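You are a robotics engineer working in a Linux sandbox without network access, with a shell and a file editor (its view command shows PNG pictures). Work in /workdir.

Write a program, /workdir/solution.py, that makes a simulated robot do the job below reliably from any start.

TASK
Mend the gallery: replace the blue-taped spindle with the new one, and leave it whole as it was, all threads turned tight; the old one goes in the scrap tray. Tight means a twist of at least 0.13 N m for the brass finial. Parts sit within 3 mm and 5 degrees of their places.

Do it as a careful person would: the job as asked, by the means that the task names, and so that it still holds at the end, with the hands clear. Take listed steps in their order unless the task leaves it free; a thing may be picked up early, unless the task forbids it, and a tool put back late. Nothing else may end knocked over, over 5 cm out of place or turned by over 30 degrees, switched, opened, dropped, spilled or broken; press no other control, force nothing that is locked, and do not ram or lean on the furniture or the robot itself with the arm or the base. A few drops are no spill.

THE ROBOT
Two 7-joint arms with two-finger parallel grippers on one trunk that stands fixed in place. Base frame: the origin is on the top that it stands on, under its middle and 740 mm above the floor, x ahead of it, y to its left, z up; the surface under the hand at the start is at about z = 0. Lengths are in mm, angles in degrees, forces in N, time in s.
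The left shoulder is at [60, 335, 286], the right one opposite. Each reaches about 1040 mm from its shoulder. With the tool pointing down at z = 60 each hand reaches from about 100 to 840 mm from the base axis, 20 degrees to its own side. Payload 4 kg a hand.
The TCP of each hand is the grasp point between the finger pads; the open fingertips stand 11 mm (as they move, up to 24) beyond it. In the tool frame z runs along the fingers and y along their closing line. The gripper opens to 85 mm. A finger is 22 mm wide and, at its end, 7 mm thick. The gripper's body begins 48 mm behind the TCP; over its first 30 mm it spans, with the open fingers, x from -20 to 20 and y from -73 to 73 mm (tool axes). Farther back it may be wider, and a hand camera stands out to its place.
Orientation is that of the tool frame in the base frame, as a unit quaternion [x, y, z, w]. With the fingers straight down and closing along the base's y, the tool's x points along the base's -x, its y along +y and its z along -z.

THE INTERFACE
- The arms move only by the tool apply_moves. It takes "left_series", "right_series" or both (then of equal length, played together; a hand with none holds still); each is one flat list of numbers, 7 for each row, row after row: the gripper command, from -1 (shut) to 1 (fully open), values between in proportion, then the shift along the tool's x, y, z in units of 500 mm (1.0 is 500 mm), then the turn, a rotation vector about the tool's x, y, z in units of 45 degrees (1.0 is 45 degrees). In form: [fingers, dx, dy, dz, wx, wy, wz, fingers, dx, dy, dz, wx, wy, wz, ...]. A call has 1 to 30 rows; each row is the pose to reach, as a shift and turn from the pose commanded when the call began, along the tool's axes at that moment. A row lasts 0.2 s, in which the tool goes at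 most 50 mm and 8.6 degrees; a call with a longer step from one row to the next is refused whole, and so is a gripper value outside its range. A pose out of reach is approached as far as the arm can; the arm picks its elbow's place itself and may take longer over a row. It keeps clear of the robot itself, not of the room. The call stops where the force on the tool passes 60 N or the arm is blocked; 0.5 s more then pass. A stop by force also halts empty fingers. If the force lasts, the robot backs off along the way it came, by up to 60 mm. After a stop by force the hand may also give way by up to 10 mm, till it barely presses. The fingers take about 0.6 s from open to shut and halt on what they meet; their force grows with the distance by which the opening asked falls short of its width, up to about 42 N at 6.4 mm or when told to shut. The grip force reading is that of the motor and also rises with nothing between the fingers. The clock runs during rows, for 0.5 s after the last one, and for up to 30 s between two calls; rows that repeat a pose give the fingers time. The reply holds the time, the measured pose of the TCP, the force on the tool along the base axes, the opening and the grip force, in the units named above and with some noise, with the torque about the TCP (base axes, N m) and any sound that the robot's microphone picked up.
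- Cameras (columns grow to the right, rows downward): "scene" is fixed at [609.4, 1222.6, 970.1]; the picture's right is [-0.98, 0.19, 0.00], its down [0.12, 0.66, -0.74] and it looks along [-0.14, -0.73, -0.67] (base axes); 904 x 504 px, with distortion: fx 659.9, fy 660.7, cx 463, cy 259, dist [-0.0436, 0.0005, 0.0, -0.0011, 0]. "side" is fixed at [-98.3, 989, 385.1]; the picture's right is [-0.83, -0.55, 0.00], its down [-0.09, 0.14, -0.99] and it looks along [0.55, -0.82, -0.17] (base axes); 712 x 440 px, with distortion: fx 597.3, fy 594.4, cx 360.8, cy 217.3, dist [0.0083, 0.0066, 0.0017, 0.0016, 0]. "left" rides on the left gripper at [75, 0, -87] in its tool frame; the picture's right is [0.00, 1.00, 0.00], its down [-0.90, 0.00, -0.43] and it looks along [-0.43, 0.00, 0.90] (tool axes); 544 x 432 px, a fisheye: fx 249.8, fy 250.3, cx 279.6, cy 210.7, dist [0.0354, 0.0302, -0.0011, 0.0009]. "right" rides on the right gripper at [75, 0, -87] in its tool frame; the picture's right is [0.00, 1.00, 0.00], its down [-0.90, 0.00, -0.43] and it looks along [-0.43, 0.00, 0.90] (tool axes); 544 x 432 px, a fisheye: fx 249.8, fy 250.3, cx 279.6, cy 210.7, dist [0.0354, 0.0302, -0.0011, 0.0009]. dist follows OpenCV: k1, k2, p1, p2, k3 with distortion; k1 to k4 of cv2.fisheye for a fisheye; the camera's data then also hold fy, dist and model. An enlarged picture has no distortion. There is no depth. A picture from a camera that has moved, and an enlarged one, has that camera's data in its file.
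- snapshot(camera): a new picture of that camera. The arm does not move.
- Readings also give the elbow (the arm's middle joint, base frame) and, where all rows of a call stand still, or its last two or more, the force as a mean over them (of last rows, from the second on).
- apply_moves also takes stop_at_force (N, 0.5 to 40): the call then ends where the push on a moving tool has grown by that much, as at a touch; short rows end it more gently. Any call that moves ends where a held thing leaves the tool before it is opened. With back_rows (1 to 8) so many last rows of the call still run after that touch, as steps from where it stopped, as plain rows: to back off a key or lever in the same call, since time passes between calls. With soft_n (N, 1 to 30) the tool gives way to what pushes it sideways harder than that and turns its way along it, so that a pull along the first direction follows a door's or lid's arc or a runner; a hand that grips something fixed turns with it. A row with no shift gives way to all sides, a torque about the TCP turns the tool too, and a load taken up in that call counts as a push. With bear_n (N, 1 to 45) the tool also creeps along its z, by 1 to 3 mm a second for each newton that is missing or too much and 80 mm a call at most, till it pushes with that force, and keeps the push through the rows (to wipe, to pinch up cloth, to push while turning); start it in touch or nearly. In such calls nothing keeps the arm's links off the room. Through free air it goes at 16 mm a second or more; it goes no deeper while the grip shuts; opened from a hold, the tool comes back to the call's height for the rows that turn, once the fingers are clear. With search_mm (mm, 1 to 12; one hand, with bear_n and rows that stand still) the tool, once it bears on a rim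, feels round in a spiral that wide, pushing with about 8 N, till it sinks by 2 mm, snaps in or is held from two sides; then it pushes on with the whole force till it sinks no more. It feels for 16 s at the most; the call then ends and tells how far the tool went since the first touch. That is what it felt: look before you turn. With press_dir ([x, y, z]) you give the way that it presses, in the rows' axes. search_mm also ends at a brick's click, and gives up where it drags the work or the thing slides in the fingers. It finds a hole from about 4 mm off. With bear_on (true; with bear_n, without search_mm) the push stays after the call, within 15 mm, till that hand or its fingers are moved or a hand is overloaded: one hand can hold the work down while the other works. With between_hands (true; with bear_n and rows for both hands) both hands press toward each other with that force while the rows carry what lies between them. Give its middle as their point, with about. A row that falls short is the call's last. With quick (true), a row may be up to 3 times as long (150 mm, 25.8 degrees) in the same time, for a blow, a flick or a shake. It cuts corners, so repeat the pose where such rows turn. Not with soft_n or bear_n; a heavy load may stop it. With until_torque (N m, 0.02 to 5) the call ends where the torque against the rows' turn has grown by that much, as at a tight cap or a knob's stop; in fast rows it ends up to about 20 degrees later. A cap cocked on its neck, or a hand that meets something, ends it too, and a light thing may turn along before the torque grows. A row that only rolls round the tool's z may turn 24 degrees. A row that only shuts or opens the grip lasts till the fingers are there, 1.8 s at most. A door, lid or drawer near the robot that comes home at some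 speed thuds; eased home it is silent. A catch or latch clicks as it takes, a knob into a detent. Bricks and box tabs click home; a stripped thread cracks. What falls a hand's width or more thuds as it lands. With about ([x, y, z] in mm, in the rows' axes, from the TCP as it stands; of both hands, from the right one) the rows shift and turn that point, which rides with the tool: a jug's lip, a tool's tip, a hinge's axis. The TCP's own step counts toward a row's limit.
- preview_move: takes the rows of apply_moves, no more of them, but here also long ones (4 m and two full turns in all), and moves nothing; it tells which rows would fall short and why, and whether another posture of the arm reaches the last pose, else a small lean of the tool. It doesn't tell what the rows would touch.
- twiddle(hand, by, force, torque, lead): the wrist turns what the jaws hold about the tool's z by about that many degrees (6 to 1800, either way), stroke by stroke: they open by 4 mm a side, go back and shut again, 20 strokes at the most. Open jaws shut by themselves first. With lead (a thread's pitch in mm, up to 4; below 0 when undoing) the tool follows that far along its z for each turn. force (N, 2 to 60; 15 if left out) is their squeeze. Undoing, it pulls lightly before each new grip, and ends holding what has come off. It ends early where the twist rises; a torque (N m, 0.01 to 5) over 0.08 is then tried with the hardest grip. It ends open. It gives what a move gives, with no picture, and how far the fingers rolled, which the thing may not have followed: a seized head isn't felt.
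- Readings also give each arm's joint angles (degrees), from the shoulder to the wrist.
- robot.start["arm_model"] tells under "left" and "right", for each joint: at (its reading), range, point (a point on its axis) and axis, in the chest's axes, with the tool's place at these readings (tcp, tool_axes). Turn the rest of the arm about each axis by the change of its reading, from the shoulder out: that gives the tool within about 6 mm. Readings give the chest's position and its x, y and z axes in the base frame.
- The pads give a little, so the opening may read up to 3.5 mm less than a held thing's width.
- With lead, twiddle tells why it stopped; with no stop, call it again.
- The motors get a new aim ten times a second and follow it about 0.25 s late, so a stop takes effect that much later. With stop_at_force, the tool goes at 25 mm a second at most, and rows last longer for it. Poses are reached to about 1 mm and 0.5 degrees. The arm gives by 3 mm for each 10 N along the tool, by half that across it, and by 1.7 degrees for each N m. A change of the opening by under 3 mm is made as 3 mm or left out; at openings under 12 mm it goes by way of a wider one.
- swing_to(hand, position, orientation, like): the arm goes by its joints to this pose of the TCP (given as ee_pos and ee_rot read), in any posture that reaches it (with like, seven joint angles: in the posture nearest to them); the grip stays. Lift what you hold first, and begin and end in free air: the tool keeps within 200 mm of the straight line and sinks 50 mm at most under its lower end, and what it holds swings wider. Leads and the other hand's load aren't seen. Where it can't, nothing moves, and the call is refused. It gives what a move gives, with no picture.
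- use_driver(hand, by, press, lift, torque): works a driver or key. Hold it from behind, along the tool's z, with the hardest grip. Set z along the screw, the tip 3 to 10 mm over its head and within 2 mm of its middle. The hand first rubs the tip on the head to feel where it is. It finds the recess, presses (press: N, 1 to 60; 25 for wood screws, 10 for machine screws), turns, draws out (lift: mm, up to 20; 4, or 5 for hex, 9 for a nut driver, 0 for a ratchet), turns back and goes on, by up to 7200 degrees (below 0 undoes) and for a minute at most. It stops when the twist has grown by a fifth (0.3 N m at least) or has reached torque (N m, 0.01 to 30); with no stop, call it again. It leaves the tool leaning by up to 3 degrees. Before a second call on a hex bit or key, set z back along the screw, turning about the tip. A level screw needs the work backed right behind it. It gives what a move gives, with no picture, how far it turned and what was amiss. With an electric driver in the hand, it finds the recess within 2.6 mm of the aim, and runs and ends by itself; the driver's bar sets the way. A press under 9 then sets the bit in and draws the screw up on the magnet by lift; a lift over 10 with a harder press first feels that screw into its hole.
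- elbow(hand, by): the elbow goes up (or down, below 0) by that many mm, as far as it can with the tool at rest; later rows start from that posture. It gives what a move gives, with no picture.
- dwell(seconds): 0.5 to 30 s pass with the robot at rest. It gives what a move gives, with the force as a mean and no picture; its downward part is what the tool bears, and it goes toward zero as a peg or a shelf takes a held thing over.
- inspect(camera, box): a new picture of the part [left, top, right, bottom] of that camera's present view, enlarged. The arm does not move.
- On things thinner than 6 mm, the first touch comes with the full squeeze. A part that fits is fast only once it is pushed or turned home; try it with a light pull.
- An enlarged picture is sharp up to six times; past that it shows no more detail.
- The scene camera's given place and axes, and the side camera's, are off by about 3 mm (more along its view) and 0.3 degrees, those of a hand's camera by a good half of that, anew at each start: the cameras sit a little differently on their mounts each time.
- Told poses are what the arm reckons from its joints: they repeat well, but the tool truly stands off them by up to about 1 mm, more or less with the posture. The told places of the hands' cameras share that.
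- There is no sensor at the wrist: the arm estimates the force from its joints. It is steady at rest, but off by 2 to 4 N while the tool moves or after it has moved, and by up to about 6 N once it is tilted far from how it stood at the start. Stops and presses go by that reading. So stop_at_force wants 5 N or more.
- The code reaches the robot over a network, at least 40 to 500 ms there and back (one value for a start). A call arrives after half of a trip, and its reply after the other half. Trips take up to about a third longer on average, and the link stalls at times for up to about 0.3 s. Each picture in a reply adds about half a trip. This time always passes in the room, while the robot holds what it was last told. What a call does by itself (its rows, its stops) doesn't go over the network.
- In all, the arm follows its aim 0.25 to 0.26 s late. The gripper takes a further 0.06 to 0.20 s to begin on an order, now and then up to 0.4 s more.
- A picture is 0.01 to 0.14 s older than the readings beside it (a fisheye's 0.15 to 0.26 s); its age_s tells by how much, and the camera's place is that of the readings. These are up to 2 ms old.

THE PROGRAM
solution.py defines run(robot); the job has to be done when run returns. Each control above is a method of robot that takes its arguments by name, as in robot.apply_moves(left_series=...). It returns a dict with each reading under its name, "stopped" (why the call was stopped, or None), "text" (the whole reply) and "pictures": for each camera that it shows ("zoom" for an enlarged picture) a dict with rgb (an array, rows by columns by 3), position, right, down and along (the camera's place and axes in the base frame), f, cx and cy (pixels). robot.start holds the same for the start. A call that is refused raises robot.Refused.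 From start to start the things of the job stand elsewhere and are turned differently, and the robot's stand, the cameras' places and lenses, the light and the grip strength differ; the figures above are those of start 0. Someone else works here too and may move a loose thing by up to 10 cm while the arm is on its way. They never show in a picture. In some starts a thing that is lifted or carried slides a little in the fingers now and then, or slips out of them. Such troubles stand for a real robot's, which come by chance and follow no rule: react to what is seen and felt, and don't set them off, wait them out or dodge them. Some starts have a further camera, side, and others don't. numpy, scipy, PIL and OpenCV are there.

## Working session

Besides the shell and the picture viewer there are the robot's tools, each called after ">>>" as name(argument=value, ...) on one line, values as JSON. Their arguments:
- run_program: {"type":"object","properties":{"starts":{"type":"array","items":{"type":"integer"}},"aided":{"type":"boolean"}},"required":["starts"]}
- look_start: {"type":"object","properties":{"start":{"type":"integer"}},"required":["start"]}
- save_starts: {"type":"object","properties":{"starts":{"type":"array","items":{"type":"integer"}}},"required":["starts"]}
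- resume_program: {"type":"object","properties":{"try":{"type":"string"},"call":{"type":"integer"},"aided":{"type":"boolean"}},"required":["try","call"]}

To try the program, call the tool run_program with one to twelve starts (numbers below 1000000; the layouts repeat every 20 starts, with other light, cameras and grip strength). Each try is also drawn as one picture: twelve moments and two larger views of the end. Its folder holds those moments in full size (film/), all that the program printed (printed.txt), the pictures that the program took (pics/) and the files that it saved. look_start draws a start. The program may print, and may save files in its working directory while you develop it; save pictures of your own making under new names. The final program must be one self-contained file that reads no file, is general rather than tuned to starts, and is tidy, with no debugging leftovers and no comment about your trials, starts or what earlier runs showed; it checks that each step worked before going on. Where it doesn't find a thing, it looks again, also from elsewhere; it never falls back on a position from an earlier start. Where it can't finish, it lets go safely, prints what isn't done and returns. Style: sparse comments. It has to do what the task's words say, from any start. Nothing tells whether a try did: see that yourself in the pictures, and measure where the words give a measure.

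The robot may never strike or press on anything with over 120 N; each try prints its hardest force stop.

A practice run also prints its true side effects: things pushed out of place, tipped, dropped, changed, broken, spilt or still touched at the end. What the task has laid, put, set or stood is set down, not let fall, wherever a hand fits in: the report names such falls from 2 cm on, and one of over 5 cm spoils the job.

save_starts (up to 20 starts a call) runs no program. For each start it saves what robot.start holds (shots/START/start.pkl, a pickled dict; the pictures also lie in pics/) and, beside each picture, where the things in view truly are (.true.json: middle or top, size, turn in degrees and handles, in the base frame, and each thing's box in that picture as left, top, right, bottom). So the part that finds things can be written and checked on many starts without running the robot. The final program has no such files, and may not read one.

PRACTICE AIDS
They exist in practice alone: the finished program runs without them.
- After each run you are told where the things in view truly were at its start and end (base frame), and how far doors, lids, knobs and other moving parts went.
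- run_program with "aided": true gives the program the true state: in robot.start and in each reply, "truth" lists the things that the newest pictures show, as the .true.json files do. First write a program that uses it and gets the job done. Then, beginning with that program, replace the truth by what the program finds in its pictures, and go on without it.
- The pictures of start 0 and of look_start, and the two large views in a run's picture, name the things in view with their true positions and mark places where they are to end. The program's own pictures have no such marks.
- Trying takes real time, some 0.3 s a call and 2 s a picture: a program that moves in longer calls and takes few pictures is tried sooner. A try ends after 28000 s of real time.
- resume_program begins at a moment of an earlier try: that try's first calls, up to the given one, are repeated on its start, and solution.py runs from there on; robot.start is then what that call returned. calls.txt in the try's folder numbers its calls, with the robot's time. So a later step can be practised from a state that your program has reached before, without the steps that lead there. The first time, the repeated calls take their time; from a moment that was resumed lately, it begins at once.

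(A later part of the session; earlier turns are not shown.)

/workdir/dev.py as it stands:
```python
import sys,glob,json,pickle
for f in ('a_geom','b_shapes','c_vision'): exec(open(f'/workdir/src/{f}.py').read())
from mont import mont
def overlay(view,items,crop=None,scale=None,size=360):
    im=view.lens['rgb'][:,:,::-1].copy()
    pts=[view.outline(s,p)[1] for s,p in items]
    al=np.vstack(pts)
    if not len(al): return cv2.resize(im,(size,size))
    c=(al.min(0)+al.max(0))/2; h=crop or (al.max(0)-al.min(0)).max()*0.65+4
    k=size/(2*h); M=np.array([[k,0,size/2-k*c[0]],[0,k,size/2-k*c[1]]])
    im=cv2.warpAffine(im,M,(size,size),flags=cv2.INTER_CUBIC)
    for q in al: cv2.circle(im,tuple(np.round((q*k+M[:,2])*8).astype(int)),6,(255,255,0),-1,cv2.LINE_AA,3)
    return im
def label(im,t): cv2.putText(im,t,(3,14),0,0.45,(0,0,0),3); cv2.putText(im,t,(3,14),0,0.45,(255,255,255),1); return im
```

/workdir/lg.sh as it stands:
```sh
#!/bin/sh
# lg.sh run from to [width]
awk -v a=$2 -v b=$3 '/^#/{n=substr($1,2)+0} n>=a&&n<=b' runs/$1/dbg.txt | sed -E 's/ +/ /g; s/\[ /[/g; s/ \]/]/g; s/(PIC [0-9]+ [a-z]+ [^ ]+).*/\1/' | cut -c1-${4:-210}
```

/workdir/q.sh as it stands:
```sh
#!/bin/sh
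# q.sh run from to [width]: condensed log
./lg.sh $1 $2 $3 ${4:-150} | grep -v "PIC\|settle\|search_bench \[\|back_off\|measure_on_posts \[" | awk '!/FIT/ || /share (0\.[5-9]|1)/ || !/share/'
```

>>> run_program(starts=[13,6,7,10,11])

```text
start 13: the program ran to its end; ended at 872 s after 373 calls; force stops 0; side effects: none; picture: runs/033_start13/film.png
truly, at the start (base frame, mm): spindle middle [366.0, 340.0, 76.0], turned -180.0 degrees; spindle middle [322.0, 340.0, 76.0], turned -180.0 degrees; spindle middle [513.0, 348.0, 67.0], turned -167.0 degrees; spindle middle [234.0, 340.0, 76.0], turned -180.0 degrees; top rail middle [300.0, 340.0, 128.0], turned 180.0 degrees; brass finial middle [412.0, 340.0, 155.0], turned -180.0 degrees; brass finial middle [188.0, 340.0, 155.0], turned -180.0 degrees; blue-taped spindle middle [278.0, 340.0, 76.0], turned -180.0 degrees; scrap tray top [630.0, 338.0, 4.0], turned -176.0 degrees; broad diamond middle [420.0, 75.0, 10.0], turned -83.0 degrees; broad diamond middle [325.0, 28.0, 10.0], turned -86.0 degrees; broad diamond middle [420.0, -20.0, 10.0], turned -99.0 degrees; parquetry leaflet middle [589.0, -40.0, 133.0], turned -90.0 degrees; broad diamond middle [230.0, 75.0, 10.0], turned -96.0 degrees; broad diamond middle [230.0, -20.0, 10.0], turned -82.0 degrees; gallery base middle [300.0, 340.0, 77.0], turned -180.0 degrees
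truly, at the end (base frame, mm): spindle middle [366.0, 341.0, 76.0], turned -179.0 degrees; spindle middle [322.0, 340.0, 76.0], turned -179.0 degrees; spindle middle [278.0, 340.0, 76.0], turned -166.0 degrees; spindle middle [234.0, 339.0, 76.0], turned -180.0 degrees; top rail middle [299.0, 339.0, 128.0], turned -180.0 degrees; brass finial middle [385.0, 340.0, 155.0], turned -115.0 degrees; brass finial middle [284.0, 241.0, 20.0], turned 135.0 degrees; blue-taped spindle middle [627.0, 337.0, 12.0], turned 4.0 degrees; scrap tray top [630.0, 338.0, 4.0], turned -176.0 degrees; gallery base middle [300.0, 340.0, 77.0], turned -180.0 degrees; spindle block middle [513.0, 348.0, 11.0], turned -167.0 degrees; broad diamond middle [330.0, 26.0, 10.0], turned -86.0 degrees; broad diamond middle [420.0, -20.0, 10.0], turned -99.0 degrees; broad diamond middle [230.0, -21.0, 10.0], turned -82.0 degrees; broad diamond middle [420.0, 75.0, 10.0], turned -83.0 degrees; broad diamond middle [223.0, 71.0, 10.0], turned -96.0 degrees
FAILED bring far finial | the far finial slipped out of the fingers | t 201.8 #62
INJECT rail (8, -160, 70)
FAILED bring rail | a pose is out of reach | t 472.2 #152
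FAILED bring far finial | the far finial is not where it should be | t 688.2 #256
FAILED measure_on_post far finial | the far finial is not where it should be | t 700.2 #262
FAILED bring far finial | the far finial is not where it should be | t 747.7 #280
FAILED measure_on_post far finial | the far finial is not where it should be | t 759.2 #286
FAILED bring far finial | a pose is out of reach | t 816.8 #312
FAILED park far finial | a pose is out of reach | t 820.1 #315
FAILED bring far finial | the far finial is held askew | t 823.9 #321
FAILED park far finial | a pose is out of reach | t 827.2 #324
FAILED bring far finial | the far finial is held askew | t 830.9 #330
FAILED park far finial | a pose is out of reach | t 834.2 #333
FAILED bring far finial | the far finial is held askew | t 838.0 #339
FAILED park far finial | a pose is out of reach | t 841.5 #342
FAILED bring far finial | the far finial is held askew | t 845.4 #348
FAILED park far finial | a pose is out of reach | t 848.8 #351
FAILED bring far finial | the far finial is held askew | t 852.7 #357
FAILED park far finial | a pose is out of reach | t 856.0 #360
Stopped: a pose is out of reach. Not done: put on the far finial, tighten the far finial, put on the near finial, tighten the near finial, leave the old spindle in the tray
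FAILED park far finial | a pose is out of reach | t 859.2 #363
FAILED put_down_here | a pose is out of reach | t 867.5 #369
EXC AttributeError("'numpy.ndarray' object has no attribute 'name'") ['_at']

start 6: the program ran to its end; ended at 1036 s after 490 calls; force stops 0; side effects: none; picture: runs/033_start6/film.png
truly, at the start (base frame, mm): spindle middle [416.0, 290.0, 76.0], turned -180.0 degrees; spindle middle [372.0, 290.0, 76.0], turned -180.0 degrees; spindle middle [543.0, 353.0, 67.0], turned 176.0 degrees; spindle middle [284.0, 290.0, 76.0], turned -180.0 degrees; top rail middle [350.0, 290.0, 128.0], turned 180.0 degrees; brass finial middle [462.0, 290.0, 155.0], turned -180.0 degrees; brass finial middle [238.0, 290.0, 155.0], turned -180.0 degrees; blue-taped spindle middle [328.0, 290.0, 76.0], turned -180.0 degrees; scrap tray top [664.0, 249.0, 4.0], turned -171.0 degrees; broad diamond middle [470.0, 25.0, 10.0], turned -83.0 degrees; parquetry leaflet middle [639.0, -90.0, 133.0], turned -90.0 degrees; broad diamond middle [375.0, -22.0, 10.0], turned -86.0 degrees; broad diamond middle [470.0, -70.0, 10.0], turned -99.0 degrees; broad diamond middle [280.0, 25.0, 10.0], turned -96.0 degrees; gallery base middle [350.0, 290.0, 77.0], turned -180.0 degrees; broad diamond middle [280.0, -70.0, 10.0], turned -82.0 degrees
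truly, at the end (base frame, mm): spindle middle [415.0, 289.0, 76.0], turned -180.0 degrees; spindle middle [371.0, 289.0, 76.0], turned -180.0 degrees; spindle middle [327.0, 289.0, 76.0], turned 176.0 degrees; spindle middle [283.0, 289.0, 76.0], turned -180.0 degrees; top rail middle [343.0, -21.0, 27.0], turned -73.0 degrees; brass finial middle [384.0, 189.0, 20.0], turned 171.0 degrees; brass finial middle [314.0, 191.0, 20.0], turned 177.0 degrees; blue-taped spindle middle [661.0, 250.0, 12.0], turned 8.0 degrees; scrap tray top [665.0, 249.0, 4.0], turned -171.0 degrees; broad diamond middle [275.0, 24.0, 10.0], turned -97.0 degrees; gallery base middle [349.0, 289.0, 77.0], turned -180.0 degrees; broad diamond middle [380.0, -16.0, 10.0], turned -83.0 degrees; broad diamond middle [280.0, -70.0, 10.0], turned -82.0 degrees; broad diamond middle [470.0, 25.0, 10.0], turned -83.0 degrees; spindle block middle [543.0, 353.0, 11.0], turned 176.0 degrees; broad diamond middle [470.0, -70.0, 10.0], turned -99.0 degrees
INJECT rail (8, -160, 70)
FAILED bring rail | a pose is out of reach | t 402.1 #150
FAILED bring rail | stopped in row 13 (left hand): the arm was blocked (hand on the other arm); the commanded pose is now the measured one | t 529.5 #224
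FAILED see_rail_home rail | the rail is not where it should be | t 540.2 #230
FAILED bring rail | stopped in row 14 (left hand): the arm was blocked (hand on the other arm); the commanded pose is now the measured one | t 597.8 #260
FAILED see_rail_home rail | the rail is not where it should be | t 608.8 #266
FAILED bring rail | stopped in row 16 (right hand): the arm was blocked (hand on the other arm); the commanded pose is now the measured one | t 666.4 #296
FAILED see_rail_home rail | the rail is not where it should be | t 677.3 #302
FAILED bring rail | stopped in row 18 (left hand): the arm was blocked (hand on the other arm); the commanded pose is now the measured one | t 736.0 #332
FAILED see_rail_home rail | stopped in row 5 (left hand): the arm was blocked (hand on the other arm); the commanded pose is now the measured one | t 740.4 #335
FAILED bring rail | stopped in row 20 (left hand): the arm was blocked (hand on the other arm); the commanded pose is now the measured one | t 799.4 #365
FAILED see_rail_home rail | the rail is not where it should be | t 814.5 #373
FAILED bring rail | stopped in row 21 (left hand): the arm was blocked (hand on the other arm); the commanded pose is now the measured one | t 872.0 #403
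FAILED see_rail_home rail | the rail is not where it should be | t 887.3 #411
FAILED bring rail | stopped in row 5 (left hand): the arm was blocked (hand on the other arm); the commanded pose is now the measured one | t 947.7 #443
FAILED see_rail_home rail | the rail is not where it should be | t 962.2 #451
FAILED bring rail | stopped in row 10 (left hand): the arm was blocked (hand on the other arm); the commanded pose is now the measured one | t 1023.5 #483
FAILED see_rail_home rail | the rail is not where it should be | t 1033.5 #489
Stopped: the rail is not where it should be. Not done: put the rail back, put on the far finial, tighten the far finial, put on the near finial, tighten the near finial, leave the old spindle in the tray

start 7: the program ran to its end; ended at 1440 s after 641 calls; force stops 0; side effects: none; picture: runs/033_start7/film.png
truly, at the start (base frame, mm): spindle middle [366.0, 390.0, 76.0], turned -180.0 degrees; spindle middle [322.0, 390.0, 76.0], turned -180.0 degrees; spindle middle [438.0, 305.0, 67.0], turned -180.0 degrees; spindle middle [234.0, 390.0, 76.0], turned -180.0 degrees; top rail middle [300.0, 390.0, 128.0], turned 180.0 degrees; brass finial middle [412.0, 390.0, 155.0], turned -180.0 degrees; brass finial middle [188.0, 390.0, 155.0], turned -180.0 degrees; blue-taped spindle middle [278.0, 390.0, 76.0], turned -180.0 degrees; scrap tray top [627.0, 374.0, 4.0], turned -176.0 degrees; broad diamond middle [420.0, 30.0, 10.0], turned -99.0 degrees; broad diamond middle [325.0, 78.0, 10.0], turned -86.0 degrees; parquetry leaflet middle [589.0, 10.0, 133.0], turned -90.0 degrees; broad diamond middle [420.0, 125.0, 10.0], turned -83.0 degrees; broad diamond middle [230.0, 30.0, 10.0], turned -82.0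 degrees; gallery base middle [300.0, 390.0, 77.0], turned -180.0 degrees; broad diamond middle [230.0, 125.0, 10.0], turned -96.0 degrees
truly, at the end (base frame, mm): spindle middle [365.0, 391.0, 76.0], turned 180.0 degrees; spindle middle [321.0, 390.0, 76.0], turned 180.0 degrees; spindle middle [277.0, 390.0, 76.0], turned -178.0 degrees; spindle middle [233.0, 390.0, 76.0], turned 180.0 degrees; top rail middle [298.0, 338.0, 18.0], turned -179.0 degrees; brass finial middle [335.0, 291.0, 20.0], turned 159.0 degrees; brass finial middle [266.0, 175.0, 20.0], turned 121.0 degrees; blue-taped spindle middle [623.0, 373.0, 12.0], turned 5.0 degrees; scrap tray top [627.0, 374.0, 4.0], turned -176.0 degrees; gallery base middle [299.0, 390.0, 77.0], turned -180.0 degrees; spindle block middle [438.0, 303.0, 11.0], turned -178.0 degrees; broad diamond middle [420.0, 125.0, 10.0], turned -83.0 degrees; slim diamond middle [325.0, -378.0, 10.0], turned -86.0 degrees; slim diamond middle [420.0, -330.0, 10.0], turned -99.0 degrees; scrap tray middle [627.0, 374.0, 18.0], turned -176.0 degrees; slim diamond middle [420.0, -425.0, 10.0], turned -83.0 degrees
INJECT rail (8, -48, 105)
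FAILED bring rail | the rail slipped out of the fingers | t 420.9 #145
FAILED bring rail | the rail is not where it should be | t 615.6 #245
FAILED see_rail_home rail | the rail is not where it should be | t 625.9 #251
FAILED bring rail | the rail is not where it should be | t 731.2 #302
FAILED see_rail_home rail | the rail is not where it should be | t 741.4 #308
FAILED bring rail | the rail is not where it should be | t 840.1 #355
FAILED see_rail_home rail | the rail is not where it should be | t 850.4 #361
FAILED bring rail | the rail is not where it should be | t 949.0 #408
FAILED see_rail_home rail | the rail is not where it should be | t 959.2 #414
FAILED bring rail | the rail is not where it should be | t 1080.0 #469
FAILED see_rail_home rail | the rail is not where it should be | t 1099.0 #477
FAILED bring rail | the rail is not where it should be | t 1198.8 #524
FAILED see_rail_home rail | the rail is not where it should be | t 1209.2 #530
FAILED bring rail | the rail is not where it should be | t 1314.4 #579
FAILED see_rail_home rail | the rail is not where it should be | t 1324.4 #585
FAILED bring rail | the rail is not where it should be | t 1426.7 #634
FAILED see_rail_home rail | the rail is not where it should be | t 1436.7 #640
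Stopped: the rail is not where it should be. Not done: put the rail back, put on the far finial, tighten the far finial, put on the near finial, tighten the near finial, leave the old spindle in the tray

start 10: the program ran to its end; ended at 1298 s after 659 calls; force stops 0; side effects: none; picture: runs/033_start10/film.png
truly, at the start (base frame, mm): spindle middle [416.0, 290.0, 76.0], turned -180.0 degrees; spindle middle [372.0, 290.0, 76.0], turned -180.0 degrees; spindle middle [525.0, 217.0, 67.0], turned 170.0 degrees; spindle middle [284.0, 290.0, 76.0], turned -180.0 degrees; top rail middle [350.0, 290.0, 128.0], turned 180.0 degrees; brass finial middle [462.0, 290.0, 155.0], turned -180.0 degrees; brass finial middle [238.0, 290.0, 155.0], turned -180.0 degrees; blue-taped spindle middle [328.0, 290.0, 76.0], turned -180.0 degrees; scrap tray top [683.0, 277.0, 4.0], turned -177.0 degrees; broad diamond middle [375.0, -22.0, 10.0], turned -86.0 degrees; broad diamond middle [280.0, 25.0, 10.0], turned -96.0 degrees; broad diamond middle [470.0, 25.0, 10.0], turned -83.0 degrees; broad diamond middle [280.0, -70.0, 10.0], turned -82.0 degrees; broad diamond middle [470.0, -70.0, 10.0], turned -99.0 degrees; gallery base middle [350.0, 290.0, 77.0], turned -180.0 degrees; parquetry leaflet middle [639.0, -90.0, 133.0], turned -90.0 degrees
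truly, at the end (base frame, mm): spindle middle [415.0, 289.0, 76.0], turned -180.0 degrees; spindle middle [371.0, 289.0, 76.0], turned -180.0 degrees; spindle middle [327.0, 290.0, 76.0], turned 168.0 degrees; spindle middle [283.0, 289.0, 76.0], turned -180.0 degrees; top rail middle [348.0, 385.0, 7.0], turned -177.0 degrees; brass finial middle [384.0, 191.0, 20.0], turned 169.0 degrees; brass finial middle [313.0, 190.0, 20.0], turned 172.0 degrees; blue-taped spindle middle [344.0, 358.0, 8.0], turned -89.0 degrees; scrap tray top [683.0, 277.0, 4.0], turned -177.0 degrees; gallery base middle [349.0, 289.0, 77.0], turned -180.0 degrees; spindle block middle [525.0, 217.0, 11.0], turned 170.0 degrees; ten-sided frame middle [335.0, -250.0, 12.0], turned -90.0 degrees; slim diamond middle [375.0, -478.0, 10.0], turned -86.0 degrees; slim diamond middle [470.0, -430.0, 10.0], turned -99.0 degrees; scrap tray middle [683.0, 277.0, 18.0], turned -177.0 degrees
INJECT rail (8, 48, 105)
FAILED bring rail | the rail slipped out of the fingers | t 378.9 #142
FAILED bring old spindle | the old spindle slipped out of the fingers | t 396.9 #155
FAILED see_scrapped old spindle | the old spindle is not in the tray | t 406.2 #162
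FAILED bring old spindle | a pose is out of reach | t 529.8 #228
FAILED see_scrapped old spindle | a pose is out of reach | t 534.7 #232
FAILED bring old spindle | a pose is out of reach | t 539.2 #236
FAILED see_scrapped old spindle | a pose is out of reach | t 543.8 #240
FAILED bring rail | the rail is not where it should be | t 676.5 #319
FAILED see_rail_home rail | the rail is not where it should be | t 693.0 #327
FAILED bring rail | the rail is not where it should be | t 770.9 #368
FAILED see_rail_home rail | the rail is not where it should be | t 779.8 #374
FAILED bring rail | the rail is not where it should be | t 857.2 #415
FAILED see_rail_home rail | the rail is not where it should be | t 866.0 #421
FAILED bring rail | the rail is not where it should be | t 943.5 #464
FAILED see_rail_home rail | the rail is not where it should be | t 952.4 #470
FAILED bring rail | the rail is not where it should be | t 1029.7 #513
FAILED see_rail_home rail | the rail is not where it should be | t 1046.0 #521
FAILED bring rail | the rail is not where it should be | t 1114.8 #558
FAILED see_rail_home rail | the rail is not where it should be | t 1123.6 #564
FAILED bring rail | the rail is not where it should be | t 1200.8 #605
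FAILED see_rail_home rail | the rail is not where it should be | t 1209.5 #611
FAILED bring rail | the rail is not where it should be | t 1286.3 #652
FAILED see_rail_home rail | the rail is not where it should be | t 1295.0 #658
Stopped: the rail is not where it should be. Not done: put the rail back, put on the far finial, tighten the far finial, put on the near finial, tighten the near finial, leave the old spindle in the tray

start 11: the program ran to its end; ended at 1465 s after 738 calls; force stops 0; side effects: none; picture: runs/033_start11/film.png
truly, at the start (base frame, mm): spindle middle [416.0, 290.0, 76.0], turned -180.0 degrees; spindle middle [372.0, 290.0, 76.0], turned -180.0 degrees; spindle middle [563.0, 331.0, 67.0], turned -178.0 degrees; spindle middle [284.0, 290.0, 76.0], turned -180.0 degrees; top rail middle [350.0, 290.0, 128.0], turned 180.0 degrees; brass finial middle [462.0, 290.0, 155.0], turned -180.0 degrees; brass finial middle [238.0, 290.0, 155.0], turned -180.0 degrees; blue-taped spindle middle [328.0, 290.0, 76.0], turned -180.0 degrees; scrap tray top [669.0, 271.0, 4.0], turned -179.0 degrees; broad diamond middle [375.0, -22.0, 10.0], turned -86.0 degrees; broad diamond middle [470.0, 25.0, 10.0], turned -83.0 degrees; broad diamond middle [280.0, 25.0, 10.0], turned -96.0 degrees; broad diamond middle [470.0, -70.0, 10.0], turned -99.0 degrees; broad diamond middle [280.0, -70.0, 10.0], turned -82.0 degrees; parquetry leaflet middle [639.0, -90.0, 133.0], turned -90.0 degrees; gallery base middle [350.0, 290.0, 77.0], turned -180.0 degrees
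truly, at the end (base frame, mm): spindle middle [417.0, 291.0, 76.0], turned -180.0 degrees; spindle middle [373.0, 291.0, 76.0], turned -180.0 degrees; spindle middle [328.0, 239.0, 24.0], turned 165.0 degrees; spindle middle [285.0, 291.0, 76.0], turned -179.0 degrees; top rail middle [296.0, 26.0, 27.0], turned -118.0 degrees; brass finial middle [384.0, 190.0, 20.0], turned 170.0 degrees; brass finial middle [314.0, 191.0, 20.0], turned 177.0 degrees; blue-taped spindle middle [666.0, 271.0, 12.0], turned 1.0 degrees; scrap tray top [670.0, 271.0, 4.0], turned -179.0 degrees; broad diamond middle [280.0, -70.0, 10.0], turned -82.0 degrees; broad diamond middle [376.0, -22.0, 10.0], turned -86.0 degrees; broad diamond middle [280.0, 25.0, 10.0], turned -96.0 degrees; broad diamond middle [470.0, -70.0, 10.0], turned -99.0 degrees; broad diamond middle [470.0, 25.0, 10.0], turned -83.0 degrees; ten-sided frame middle [335.0, -250.0, 12.0], turned -90.0 degrees; gallery base middle [351.0, 291.0, 77.0], turned -180.0 degrees
INJECT rail (8, -160, 70)
FAILED bring rail | a pose is out of reach | t 404.7 #146
FAILED bring new spindle | the new spindle is not where it should be | t 457.4 #175
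FAILED see_fitted new spindle | the new spindle is not where it should be | t 461.9 #179
FAILED bring new spindle | the new spindle is not where it should be | t 470.1 #185
FAILED see_fitted new spindle | the new spindle is not where it should be | t 474.6 #189
FAILED bring new spindle | a pose is out of reach | t 601.6 #258
FAILED see_fitted new spindle | the new spindle is not where it should be | t 611.2 #263
FAILED bring new spindle | stopped in row 14 (left hand): the arm was blocked (hand on the other arm); the commanded pose is now the measured one | t 763.8 #338
FAILED see_fitted new spindle | the new spindle is not where it should be | t 774.5 #344
FAILED bring new spindle | stopped in row 20 (right hand): the arm was blocked (hand on the other arm); the commanded pose is now the measured one | t 916.1 #417
FAILED see_fitted new spindle | the new spindle is not where it should be | t 921.7 #421
FAILED see_fitted new spindle | the new spindle is not where it should be | t 1167.6 #570
FAILED bring new spindle | stopped in row 9 (right hand): the arm was blocked (hand on the other arm); the commanded pose is now the measured one | t 1298.8 #641
FAILED see_fitted new spindle | the new spindle is not where it should be | t 1308.6 #647
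FAILED bring new spindle | the new spindle is not where it should be | t 1456.6 #733
FAILED see_fitted new spindle | the new spindle is not where it should be | t 1461.5 #737
Stopped: the new spindle is not where it should be. Not done: fit the new spindle, put the rail back, put on the far finial, tighten the far finial, put on the near finial, tighten the near finial, leave the old spindle in the tray
```

```bash
cd /workdir; ./lg.sh 033_start6 140 152 200 | grep -v PIC; echo; ./lg.sh 033_start6 205 224 200 | grep -v "PIC\|FIT"; echo; ./lg.sh 033_start13 142 153 200| grep -v PIC
```

```text
#140 387.1 park/hover/let_go [339.8 99.6 325.2] e [-0.2 -0.4 0.2] yaw 89.8 [-0. -0.2] F [-0.5, 2.5, 0.5] Mz -0.12 w 46.5 0.0 j [28 8 -12 95 2 77 -131] 
#141 389.2 park/hover [338.3 -12.6 263.7] e [-0.5 0.1 0.8] yaw 180.2 [-0.2 57.3] F [2.3, 1.4, -3.5] Mz -0.04 w 30.0 33.8 j [-15 49 -22 138 -91 73 -85] 
#142 390.6 park/hover/reach_in [339.8 99.6 324.9] e [0.2 -0.7 -0.1] yaw 89.8 [-0. -0.2] F [-0.4, 2.5, 0.6] Mz -0.11 w 60.4 0.1 j [28 8 -12 95 2 77 -131] 
#143 393.6 park/hover/reach_in/feel [339.6 99.6 279.1] e [0. -0.7 -0.1] yaw 89.8 [-0. -0.2] F [-0.9, 2.0, 1.6] Mz -0.08 w 60.4 0.1 j [29 10 -12 101 2 69 -132] 
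#144 394.5 park/hover/reach_in/settle [339.6 99.6 279.4] e [0. -0.7 0.2] yaw 89.8 [-0. -0.2] F [-0.9, 2.1, 1.5] Mz -0.07 w 60.4 0.0 j [29 10 -12 101 2 69 -132] 
#145 395.9 park/hover/reach_in/settle [339.4 100.1 278.9] e [-0.2 -0.2 -0.3] yaw 90.0 [0.2 0.2] F [-0.8, 2.4, 0.6] Mz -0.24 w 60.4 0.1 j [29 10 -12 101 2 69 -132] 
#146 397.2 park/hover/grip [339.1 100.1 279.] e [-0.5 -0.2 -0.2] yaw 90.0 [0.2 0.2] F [-2.0, 2.4, 0.4] Mz -0.18 w 13.9 34.1 j [29 10 -12 101 2 69 -132] 
#147 398.4 park/hover/grip [338.4 -12.5 263.6] e [-0.4 0.2 0.7] yaw 180.2 [0.1 57.3] F [0.5, 2.0, -2.5] Mz -0.29 w 60.4 0.0 j [-15 49 -22 138 -91 73 -85] 
#148 400.2 park/hover [339.2 -14.7 263.8] e [0. 0. 0.] yaw 172.4 [7.8 56.8] F [-0.2, 1.2, -1.6] Mz -0.35 w 60.4 0.1 j [-31 61 -46 145 -108 54 -66] right hand out of reach, approached as far as the arm
#148 397.2 park/hover [339.1 100.1 279.] e [-0.5 -0.2 -0.2] yaw 90.0 [0.2 0.2] F [-2.0, 2.4, 0.4] Mz -0.18 w 13.9 34.1 j [29 10 -12 101 2 69 -132] 
#149 401.2 back_off/grip [339.3 100.6 278.5] e [-0.3 0.3 -0.7] yaw 90.0 [0.2 0.2] F [-0.8, 2.2, -0.2] Mz -0.16 w 26.1 0.2 j [29 10 -12 101 2 69 -132] 
#150 402.1 back_off [339.3 100.6 278.4] e [-0.3 0.3 -0.8] yaw 90.0 [0.2 0.2] F [-0.8, 2.0, -0.2] Mz -0.16 w 26.1 0.1 j [29 10 -12 101 2 69 -132] 
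FAILED bring rail | a pose is out of reach | t 402.1 #150
#151 405.1 measure_posts [357.1 289.3 224.7] e [-0.4 0. -0.3] yaw 0.0 [-0.1 0.2] F [0.6, 1.8, 0.1] Mz -0.1 w 85.1 0.1 j [1 5 -7 118 1 57 -9] 
 FIT 65 measure_posts POST [235.9 287.91 121.] d [-1.58 -1.33 0.] rot [0. 0. 0.] share 0.98

#206 493.8 search_bench [347.3 348.1 259.8] e [-1.1 -0.2 -0.2] yaw 82.9 [0.1 -0.1] F [0.2, 1.4, -0.2] Mz -0.16 w 85.1 0.0 j [34 0 38 116 0 64 -79] 
#208 498.6 search_bench [348. 347.9 259.5] e [-0.4 -0.4 -0.5] yaw -77.5 [0.2 0.] F [-1.0, 2.0, 0.2] Mz -0.13 w 85.1 0.0 j [30 0 34 116 0 64 82] 
#210 502.1 search_bench [163. 415.4 215.2] e [-1. -0.6 0.2] yaw -17.0 [-0.1 0.4] F [0.1, 0.3, 0.7] Mz -0.06 w 85.1 0.1 j [8 -25 29 140 14 62 29] 
#212 506.0 search_bench [163.8 415.5 215.] e [-0.2 -0.5 0.] yaw 92.6 [-0.2 -0.] F [-1.4, 0.7, 0.9] Mz -0.16 w 85.1 0.1 j [-28 -19 8 140 3 60 -59] 
#214 510.0 search_bench [549.1 248.4 259.2] e [0.4 -0.6 -0.8] yaw 70.0 [-0.3 0.1] F [-0.8, 2.3, -0.3] Mz -0.21 w 85.1 0.0 j [-1 29 -17 78 8 74 -86] 
#216 514.9 search_bench [548.6 248.9 259.2] e [-0.1 -0.1 -0.8] yaw -90.0 [-0.2 0.] F [0.1, 1.5, -0.2] Mz -0.16 w 85.1 0.0 j [-21 39 -57 78 32 80 55] 
#218 517.4 search_bench/straighten/swing [548.8 249.1 350.1] e [0.1 0.1 0.1] yaw -90.0 [-0.2 0.] F [0.0, 0.1, 0.6] Mz -0.22 w 85.1 0.0 j [-19 35 -57 64 29 94 59] 
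#219 SWING 521.0 [-4.4, 2.5, -3.3, 95.1, 0.1, 82.4, 1.2] None
#220 524.0 search_bench [350.6 -12.5 260.2] e [1. -0.8 0.2] yaw 30.1 [0. 0.] F [-0.1, 2.0, 1.1] Mz -0.08 w 85.1 0.1 j [39 22 -15 88 6 70 -85] 
#222 527.4 search_bench [397.4 -49.1 260.9] e [0. 0. 0.] yaw -53.5 [0.3 -5.5] F [0.0, 0.5, 0.1] Mz -0.04 w 85.1 0.0 j [26 30 -33 81 13 69 -5] stopped in row 13 (left hand): the arm was blocked (hand o
#223 528.3 back_off/grip [398.4 -49. 261.3] e [1. 0.1 0.4] yaw -53.8 [0.8 -5.8] F [0.8, 0.5, 0.1] Mz 0.02 w 85.1 0.0 j [26 30 -33 81 14 69 -5] 
#224 529.5 back_off [398.4 -49. 261.4] e [1. 0.1 0.5] yaw -53.8 [0.8 -5.8] F [0.9, 0.5, 0.3] Mz 0.02 w 85.1 0.0 j [26 30 -33 81 14 69 -5] 
FAILED bring rail | stopped in row 13 (left hand): the arm was blocked (hand on the other arm); the commanded pose is now the measured one | t 529.5 #224

#142 450.9 park/hover/let_go [339.8 100.2 324.6] e [-0.2 0.2 -0.4] yaw 90.0 [0.1 0.2] F [-0.8, -0.4, -0.7] Mz -0.08 w 46.5 0.0 j [28 8 -14 95 2 78 -132] 
#143 454.9 park/hover [339.9 -12. 263.7] e [-0.1 0.3 -0.1] yaw 179.8 [-0.2 57.3] F [-2.8, -0.6, -0.3] Mz -0.09 w 13.9 30.8 j [-16 50 -24 138 -91 72 -86] 
#144 456.5 park/hover/reach_in [340.4 101.4 324.2] e [-0.3 0.7 -0.8] yaw 90.0 [0. 0.3] F [-0.3, -0.4, -0.2] Mz -0.04 w 60.5 0.2 j [28 8 -13 95 2 78 -131] 
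#145 459.9 park/hover/reach_in/feel [341. 101.5 278.5] e [0.3 0.8 -1.1] yaw 90.0 [0. 0.3] F [0.0, -1.3, 0.2] Mz -0.11 w 60.5 0.0 j [28 10 -13 101 3 69 -132] 
#146 461.2 park/hover/reach_in/settle [341. 101.4 278.7] e [0.3 0.7 -0.9] yaw 90.0 [0. 0.3] F [-0.1, -1.4, 0.3] Mz -0.12 w 60.5 0.0 j [28 10 -13 101 3 69 -132] 
#147 462.9 park/hover/reach_in/settle [340.8 100.4 279.1] e [0.1 -0.3 -0.5] yaw 89.8 [0.1 0.2] F [0.8, -0.6, 0.1] Mz -0.08 w 60.5 0.1 j [28 10 -13 101 3 69 -132] 
#148 464.6 park/hover/grip [340.1 100.8 279.4] e [-0.6 0.1 -0.2] yaw 89.8 [-0.1 0.2] F [-2.2, -1.3, 0.6] Mz 0.03 w 30.1 31.0 j [28 10 -13 101 3 69 -132] 
#149 466.0 park/hover/grip [339.7 -11.8 264.] e [-0.3 0.5 0.2] yaw 179.8 [-0.2 57.3] F [-3.0, -1.0, -0.2] Mz -0.11 w 60.8 0.1 j [-16 50 -24 137 -91 72 -86] 
#150 469.3 park/hover [340.7 -14.7 263.8] e [0. 0. 0.] yaw 171.1 [8.5 56.7] F [-3.2, -1.2, -1.6] Mz -0.05 w 60.8 0.0 j [-41 78 -68 145 -125 32 -48] right hand out of reach, approached as far as the ar
#150 464.6 park/hover [340.1 100.8 279.4] e [-0.6 0.1 -0.2] yaw 89.8 [-0.1 0.2] F [-2.2, -1.3, 0.6] Mz 0.03 w 30.1 31.0 j [28 10 -13 101 3 69 -132] 
#151 470.9 back_off/grip [340.8 100.7 278.9] e [0.1 -0. -0.7] yaw 89.8 [-0.1 0.2] F [0.5, -1.8, 0.1] Mz -0.01 w 42.5 0.0 j [28 10 -13 101 3 69 -132] 
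#152 472.2 back_off [340.8 100.7 278.8] e [0.1 -0. -0.8] yaw 89.8 [-0.1 0.2] F [0.4, -1.8, 0.1] Mz -0.01 w 42.5 0.1 j [28 10 -13 101 3 69 -132] 
FAILED bring rail | a pose is out of reach | t 472.2 #152
#153 475.8 measure_posts [307.6 340.2 224.3] e [-0.6 0.4 -0.7] yaw -0.1 [-0.1 -0.2] F [1.2, -1.3, 0.4] Mz -0.14 w 85.2 0.1 j [1 -2 4 125 0 57 3] 
```

View /workdir/runs/033_start6/film.png

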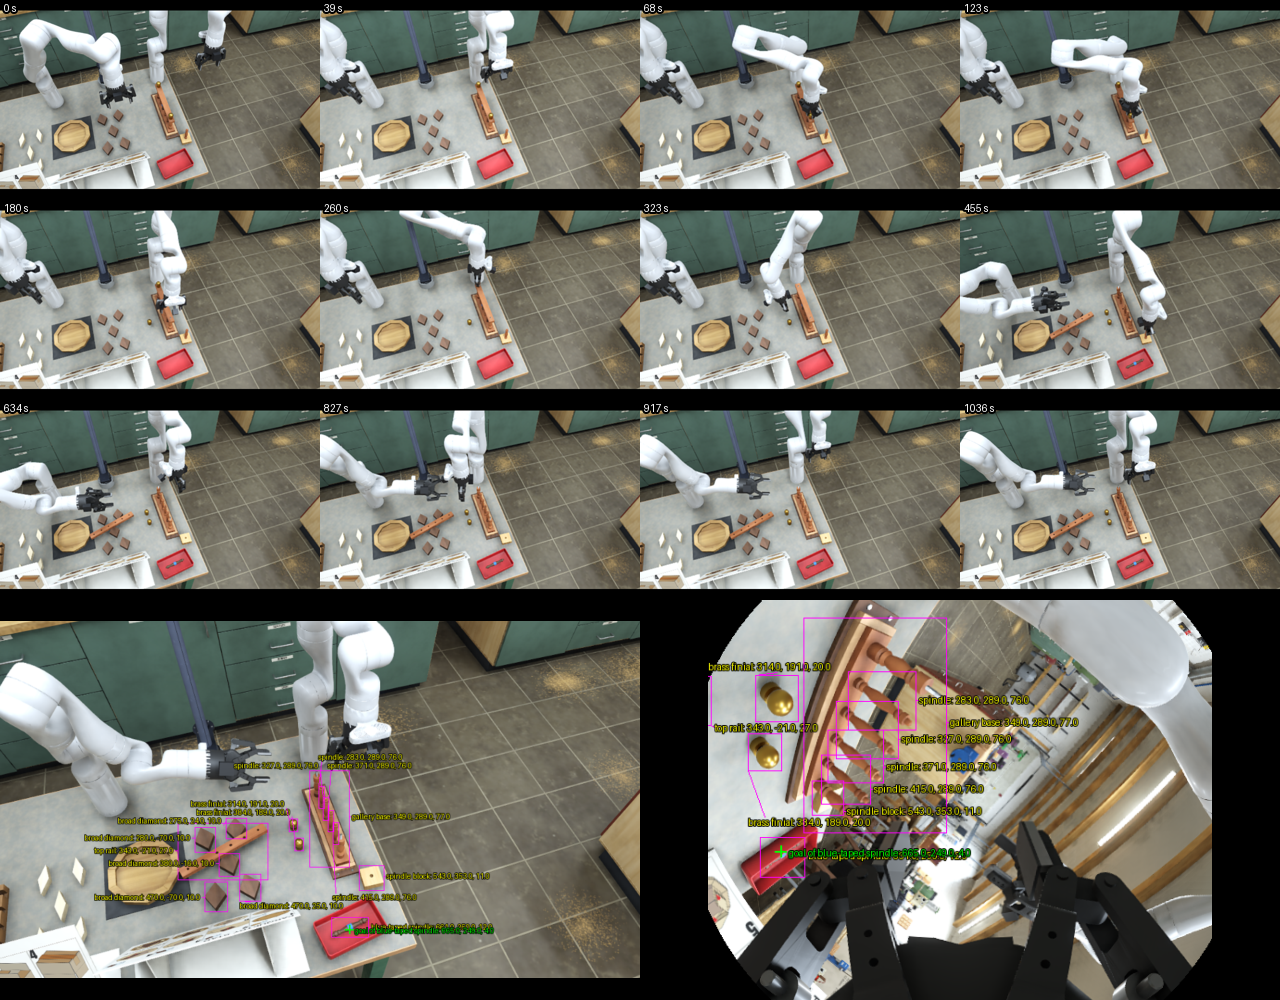

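```bash
cd /workdir; ./q.sh 033_start13 52 63 170; echo ...; ./lg.sh 033_start13 243 256 170 | grep -v "PIC" | awk '!/FIT/ || /share (0\.[3-9]|1)/' | tail -22; echo ...;  ./q.sh 033_start13 296 316 190 | tail -22
```

```text
#52 180.9 lift_finial/reach_in [413.3 338.9 217.] e [-0.5 0.8 0.] yaw -79.1 [-1.3 8.2] F [0.2, -0.9, 0.6] Mz -0.14 w 37.5 0.0 j [8 14 4 110 8 59 70] 
#53 184.1 lift_finial/reach_in/feel [413.8 338.5 173.8] e [0. 0.4 -0.1] yaw -79.1 [-1.3 8.2] F [-0.2, -0.5, 0.5] Mz -0.2 w 37.5 0.1 j [10 17 6 114 8 51 69] 
#55 186.9 lift_finial/take/grip [413.6 338.5 173.9] e [-0.2 0.4 -0.] yaw -79.1 [-1.3 8.2] F [-0.4, -0.5, 0.8] Mz -0.21 w 25.1 31.1 j [10 17 6 114 8 51 69] 
 FIT 33 lift_finial/take FINIAL [413.61 339.12 141.] d [0.02 0.05 0.] rot [0. 0. 0.] share 0.83
#57 192.6 lift_finial [413.7 340.6 174.7] e [-0.1 0.6 -0.2] yaw 80.9 [-1.3 -7.8] F [0.4, -0.2, 1.1] Mz 0.12 w 25.1 30.8 j [21 20 38 114 -23 56 -51] 
#58 194.6 lift_finial/draw_out/feel [414.3 340.1 193.7] e [0.5 0.1 -0.2] yaw 80.8 [-1.3 -7.8] F [0.2, -0.3, -0.5] Mz 0.03 w 25.1 31.3 j [22 18 38 112 -21 59 -53] 
 FIT 34 lift_finial/draw_out/stud_shows/measure_stud STUD_END [413.57 340.58 121.] d [1.36 0.93 0.] rot [0. 0. 0.] share 0.78
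#60 199.2 park/hover [357.2 267.8 224.2] e [0. 0. 0.] yaw -40.9 [-6. 5.4] F [0.4, -1.3, 1.1] Mz 0.02 w 0.0 25.0 j [28 10 15 112 1 65 27] stopped in row 17 (left hand): th
FAILED bring far finial | the far finial slipped out of the fingers | t 201.8 #62
#63 204.3 see_stud_bare [412. 339.9 215.7] e [-0.2 0.2 0.7] yaw 0.8 [0.2 -0.1] F [0.5, 0.3, 1.2] Mz 0.14 w 84.9 0.1 j [19 12 25 112 -6 57 8] 
...
 FIT 92 search_bench/pose_at_rest FINIAL [387.37 183.99 0.] d [-2.63 -0.01 0.] rot [0. 0. 4.05] share 0.50
 FIT 93 search_bench/pose_at_rest FINIAL [361.33 182.99 11.] d [-8.75 -1.01 0.] rot [0. -0. 2.45] share 0.44
 FIT 94 search_bench/pose_at_rest FINIAL [364.96 170.72 11.] d [-7.79 -3.32 0.] rot [-0. -0. 0.87] share 0.43
 FIT 95 search_bench/pose_at_rest FINIAL [375.25 161.34 11.] d [-4.79 -5.41 0.] rot [-0. -0. 1.72] share 0.39
 FIT 96 search_bench/pose_at_rest FINIAL [389.52 157.92 11.] d [-0.48 -6.17 0.] rot [0. 0. 4.54] share 0.49
 FIT 97 search_bench/pose_at_rest FINIAL [400.33 161.38 11.] d [0.37 -5.37 0.] rot [-0. -0. -0.79] share 0.65
 FIT 98 search_bench/pose_at_rest FINIAL [409.9 170.4 11.] d [2.65 -3.64 0.] rot [0. 0. -1.77] share 0.54
 FIT 99 search_bench/pose_at_rest FINIAL [413.04 184.46 11.] d [3.12 0.46 0.] rot [0. -0. 1.1] share 0.41
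 FIT 100 search_bench/pose_at_rest FINIAL [407.73 200.26 11.] d [0.48 6.3 0.] rot [0. 0. 8.52] share 0.43
 FIT 101 search_bench/pose_at_rest FINIAL [395.58 208.83 11.] d [-4.37 7.58 0.] rot [0. -0. 11.8] share 0.44
 FIT 102 search_bench/pose_at_rest FINIAL [391.87 210.06 11.] d [1.87 6.14 0.] rot [0. 0. -9.2] share 0.45
 FIT 103 search_bench/pose_at_rest FINIAL [380.37 193.15 11.] d [0.33 -8.1 0.] rot [-0. 0. -0.01] share 0.31
 FIT 104 search_bench/pose_at_rest FINIAL [368.24 201.41 11.] d [-4.51 7.46 0.] rot [-0. 0. -12.12] share 0.48
 FIT 105 search_bench/pose_at_rest FINIAL [401.53 161.66 14.44] d [1.21 0.28 3.44] rot [-7.46 2.29 2.84] share 0.69
#248 PREVIEW every row is in reach
#249 668.9 pick_up/reach_in [386.4 187.2 215.3] e [0.5 0. 0.3] yaw 119.4 [7.2 -13.1] F [1.1, -1.9, -0.3] Mz -0.08 w 38.4 0.0 j [28 6 15 121 -18 44 -120] 
#251 680.3 pick_up/reach_in/feel [385.8 187.5 26.9] e [-0.1 0.3 -0.1] yaw 119.4 [7. -13.] F [1.1, -1.0, 1.3] Mz 0.02 w 38.4 0.0 j [1 36 -17 134 -55 2 -79] 
#252 681.6 pick_up/reach_in/settle [385.9 187.3 27.2] e [-0. 0.1 0.2] yaw 119.4 [7.1 -13.] F [1.1, -1.0, 1.3] Mz 0.03 w 38.4 0.0 j [1 36 -17 134 -55 2 -79] 
#253 683.0 pick_up/take/grip [385.9 187.4 27.2] e [-0. 0.2 0.2] yaw 119.4 [7.1 -13.] F [1.0, -0.8, 1.6] Mz 0.04 w 26.7 30.8 j [1 36 -17 134 -55 2 -79] 
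#255 685.0 back_off/grip [385.8 187.4 27.2] e [-0.1 0.2 0.2] yaw 119.4 [7.1 -13.] F [1.0, -1.1, 1.3] Mz 0.04 w 39.1 0.1 j [1 36 -17 134 -55 2 -79] 
#256 688.2 back_off [386.4 187.8 216.5] e [0.5 0.6 0.4] yaw 119.4 [7.1 -13.] F [0.5, -0.9, 1.7] Mz 0.07 w 39.1 0.0 j [32 6 20 121 -19 45 -119] 
FAILED bring far finial | the far finial is not where it should be | t 688.2 #256
...
#296 PREVIEW every row is in reach
#298 788.8 pick_up/reach_in [383.3 184.6 215.2] e [0.5 0. 0.2] yaw 129.2 [9.4 -11.5] F [1.1, -1.1, -0.2] Mz 0.09 w 37.5 0.0 j [29 5 14 123 -15 41 -135] 
#300 800.2 pick_up/reach_in/feel [382.9 184.6 27.] e [0.1 0. 0.] yaw 129.2 [9.3 -11.4] F [0.1, -1.4, 0.4] Mz 0.01 w 37.5 0.1 j [2 36 -19 136 -42 -4 -104] 
#302 802.9 pick_up/take/grip [383.1 184.7 27.1] e [0.3 0.1 0.1] yaw 129.2 [9.4 -11.5] F [0.0, -1.3, 0.4] Mz 0.03 w 25.7 30.4 j [2 36 -19 136 -42 -4 -104] 
 FIT 142 pick_up/take FINIAL [400.98 162.61 11.] d [-0.44 0.93 0.] rot [-0. -0. 0.11] share 0.76
#304 PREVIEW left hand would fall short: row 15, 16, 17, 18, 19, 20, 21, 22 (row 15: the arm would meet the other arm; short by 2.0 mm and 42.0 degrees; another posture of t
#305 PREVIEW left hand would fall short: row 14, 15, 16, 17, 18, 19, 20 (row 14: joint 6, 7 at its end (1 is at the shoulder); short by 2.0 mm and 49.0 degrees; another post
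#306 PREVIEW every row is in reach
#307 810.4 place_finial/raise_over [413. 326.8 211.4] e [0.1 0. 0.6] yaw 90.5 [-0.5 53.8] F [-5.6, 0.0, 0.9] Mz -1.2 w 25.7 31.1 j [59 47 30 104 35 79 -142] 
 FIT 143 place_finial/seat/locate/check_load FINIAL [412.8 340.34 180.85] d [0.07 0.03 -0.81] rot [-0.08 0.01 -0.] share 0.90
 FIT 144 place_finial/seat/locate/check_load FINIAL [412.8 340.36 180.81] d [0.05 2.15 0.02] rot [3.87 0.05 -0.01] share 0.90
 FIT 145 place_finial/seat/locate/check_load FINIAL [412.8 340.34 180.88] d [0.09 -2.01 -1.8] rot [-4.04 -0.02 -0.] share 0.89
 FIT 146 place_finial/seat/locate/check_load FINIAL [412.85 339.05 182.92] d [0.07 4.11 3.15] rot [5.07 -0.02 0.02] share 0.53
 MOVED False [-23.3 -0.1 22.9] slant 69.8 hold [-23.3 -0.1 22.9]
#309 812.9 place_finial/seat/locate/gauge_load [384.3 327. 172.2] e [-0.6 0.5 0.4] yaw 90.6 [-0.6 53.8] F [-6.0, -0.8, -0.1] Mz -1.32 w 25.7 31.0 j [60 51 28 109 33 74 -147] 
#310 814.6 place_finial/seat/locate/gauge_load/feel [385. 326.7 165.2] e [0.1 0.2 -0.] yaw 90.6 [-0.5 53.8] F [-4.3, -0.7, 1.2] Mz -1.29 w 25.7 30.7 j [60 52 28 109 32 74 -148] stopped in ro
#311 815.7 place_finial/seat/locate/gauge_load [384.6 327. 178.7] e [0. 0. 0.] yaw 90.6 [-0.5 53.8] F [-5.1, 0.2, -0.6] Mz -1.34 w 25.7 30.8 j [61 50 28 109 33 75 -147] left hand out of reac
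FAILED bring far finial | a pose is out of reach | t 816.8 #312
#313 817.8 straighten/swing [384.7 326.9 178.5] e [0. 0. 0.] yaw 90.6 [-0.5 53.8] F [-5.1, 0.3, -0.8] Mz -1.35 w 25.7 30.4 j [61 50 28 109 33 75 -147] left hand out of reach, approached as f
#314 818.9 park/reserve_spot [384.7 326.9 178.5] e [0. 0. 0.] yaw 90.6 [-0.5 53.8] F [-5.1, 0.2, -0.6] Mz -1.35 w 25.7 31.4 j [61 50 28 109 33 75 -147] left hand out of reach, approached as 
FAILED park far finial | a pose is out of reach | t 820.1 #315
#316 821.2 straighten/swing [384.7 326.9 178.5] e [0. 0. 0.] yaw 90.6 [-0.5 53.8] F [-5.2, 0.3, -0.7] Mz -1.35 w 25.7 31.1 j [61 50 28 109 33 75 -147] left hand out of reach, approached as f
```

```bash
cd /workdir; grep "FIT" runs/033_start13/dbg.txt | sed -n '107,143p' | awk '/take/ || /share (0\.[6-9]|1)/' | sed -E 's/ +/ /g' | cut -c1-150; cat ov.py | head -30; python3 ov.py 033_start13 "[97,106,141,142]" 3 400
```

```text
 FIT 106 pick_up/take FINIAL [403.5 164.66 11. ] d [3.17 3.28 0. ] rot [-0. 0. 0.08] share 0.25
 FIT 115 search_bench/pose_at_rest FINIAL [398.26 159.64 11. ] d [ 2.3 -5.11 0. ] rot [-0. 0. -2.03] share 0.63
 FIT 123 search_bench/pose_at_rest FINIAL [399.48 159.87 14.91] d [1.22 0.24 3.91] rot [-9.05 3.23 2.66] share 0.68
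 FIT 124 pick_up/take FINIAL [397.34 160.36 11. ] d [-0.93 0.73 0. ] rot [-0. -0. 0.07] share 0.35
 FIT 133 search_bench/pose_at_rest FINIAL [401.42 161.68 11. ] d [ 5.46 -3.08 0. ] rot [-0. 0. 9.15] share 1.00
 FIT 141 search_bench/pose_at_rest FINIAL [401.38 161.78 10.19] d [-0.04 0.1 -0.81] rot [-4.03 6.77 0.94] share 1.00
 FIT 142 pick_up/take FINIAL [400.98 162.61 11. ] d [-0.44 0.93 0. ] rot [-0. -0. 0.11] share 0.76
from dev import *
def load(run):
    d=pickle.load(open(f'runs/{run}/dbg.pkl','rb'))
    for p in d['pics']: p['rgb']=cv2.imdecode(p['rgb'],1)
    return d
def views_of(d,f):
    V=[]
    for n,(e,a) in zip(f['pics'],f['eyes']):
        v=View(d['pics'][n],np.zeros(6)); v.eye,v.axes=e,a; V.append(v)
    return V
def tiles(run,sel,size=330,d=None):
    d=d or load(run); ims=[]
    for i,f in enumerate(d['fits']):
        if sel(i,f):
            for v in views_of(d,f):
                ims.append(label(overlay(v,[(globals()[f['shape']],Pose(*f['pose']))],size=size),f"{run[-7:]} {i} {f['who'][-22:]} {f['share']:.2f}"))
    return ims
if __name__=='__main__':
    run=sys.argv[1]; ids=eval(sys.argv[2]); cols=int(sys.argv[3]); size=int(sys.argv[4])
    mont(tiles(run,lambda i,f:i in ids,size),'pics/m.png',cols,size)
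```

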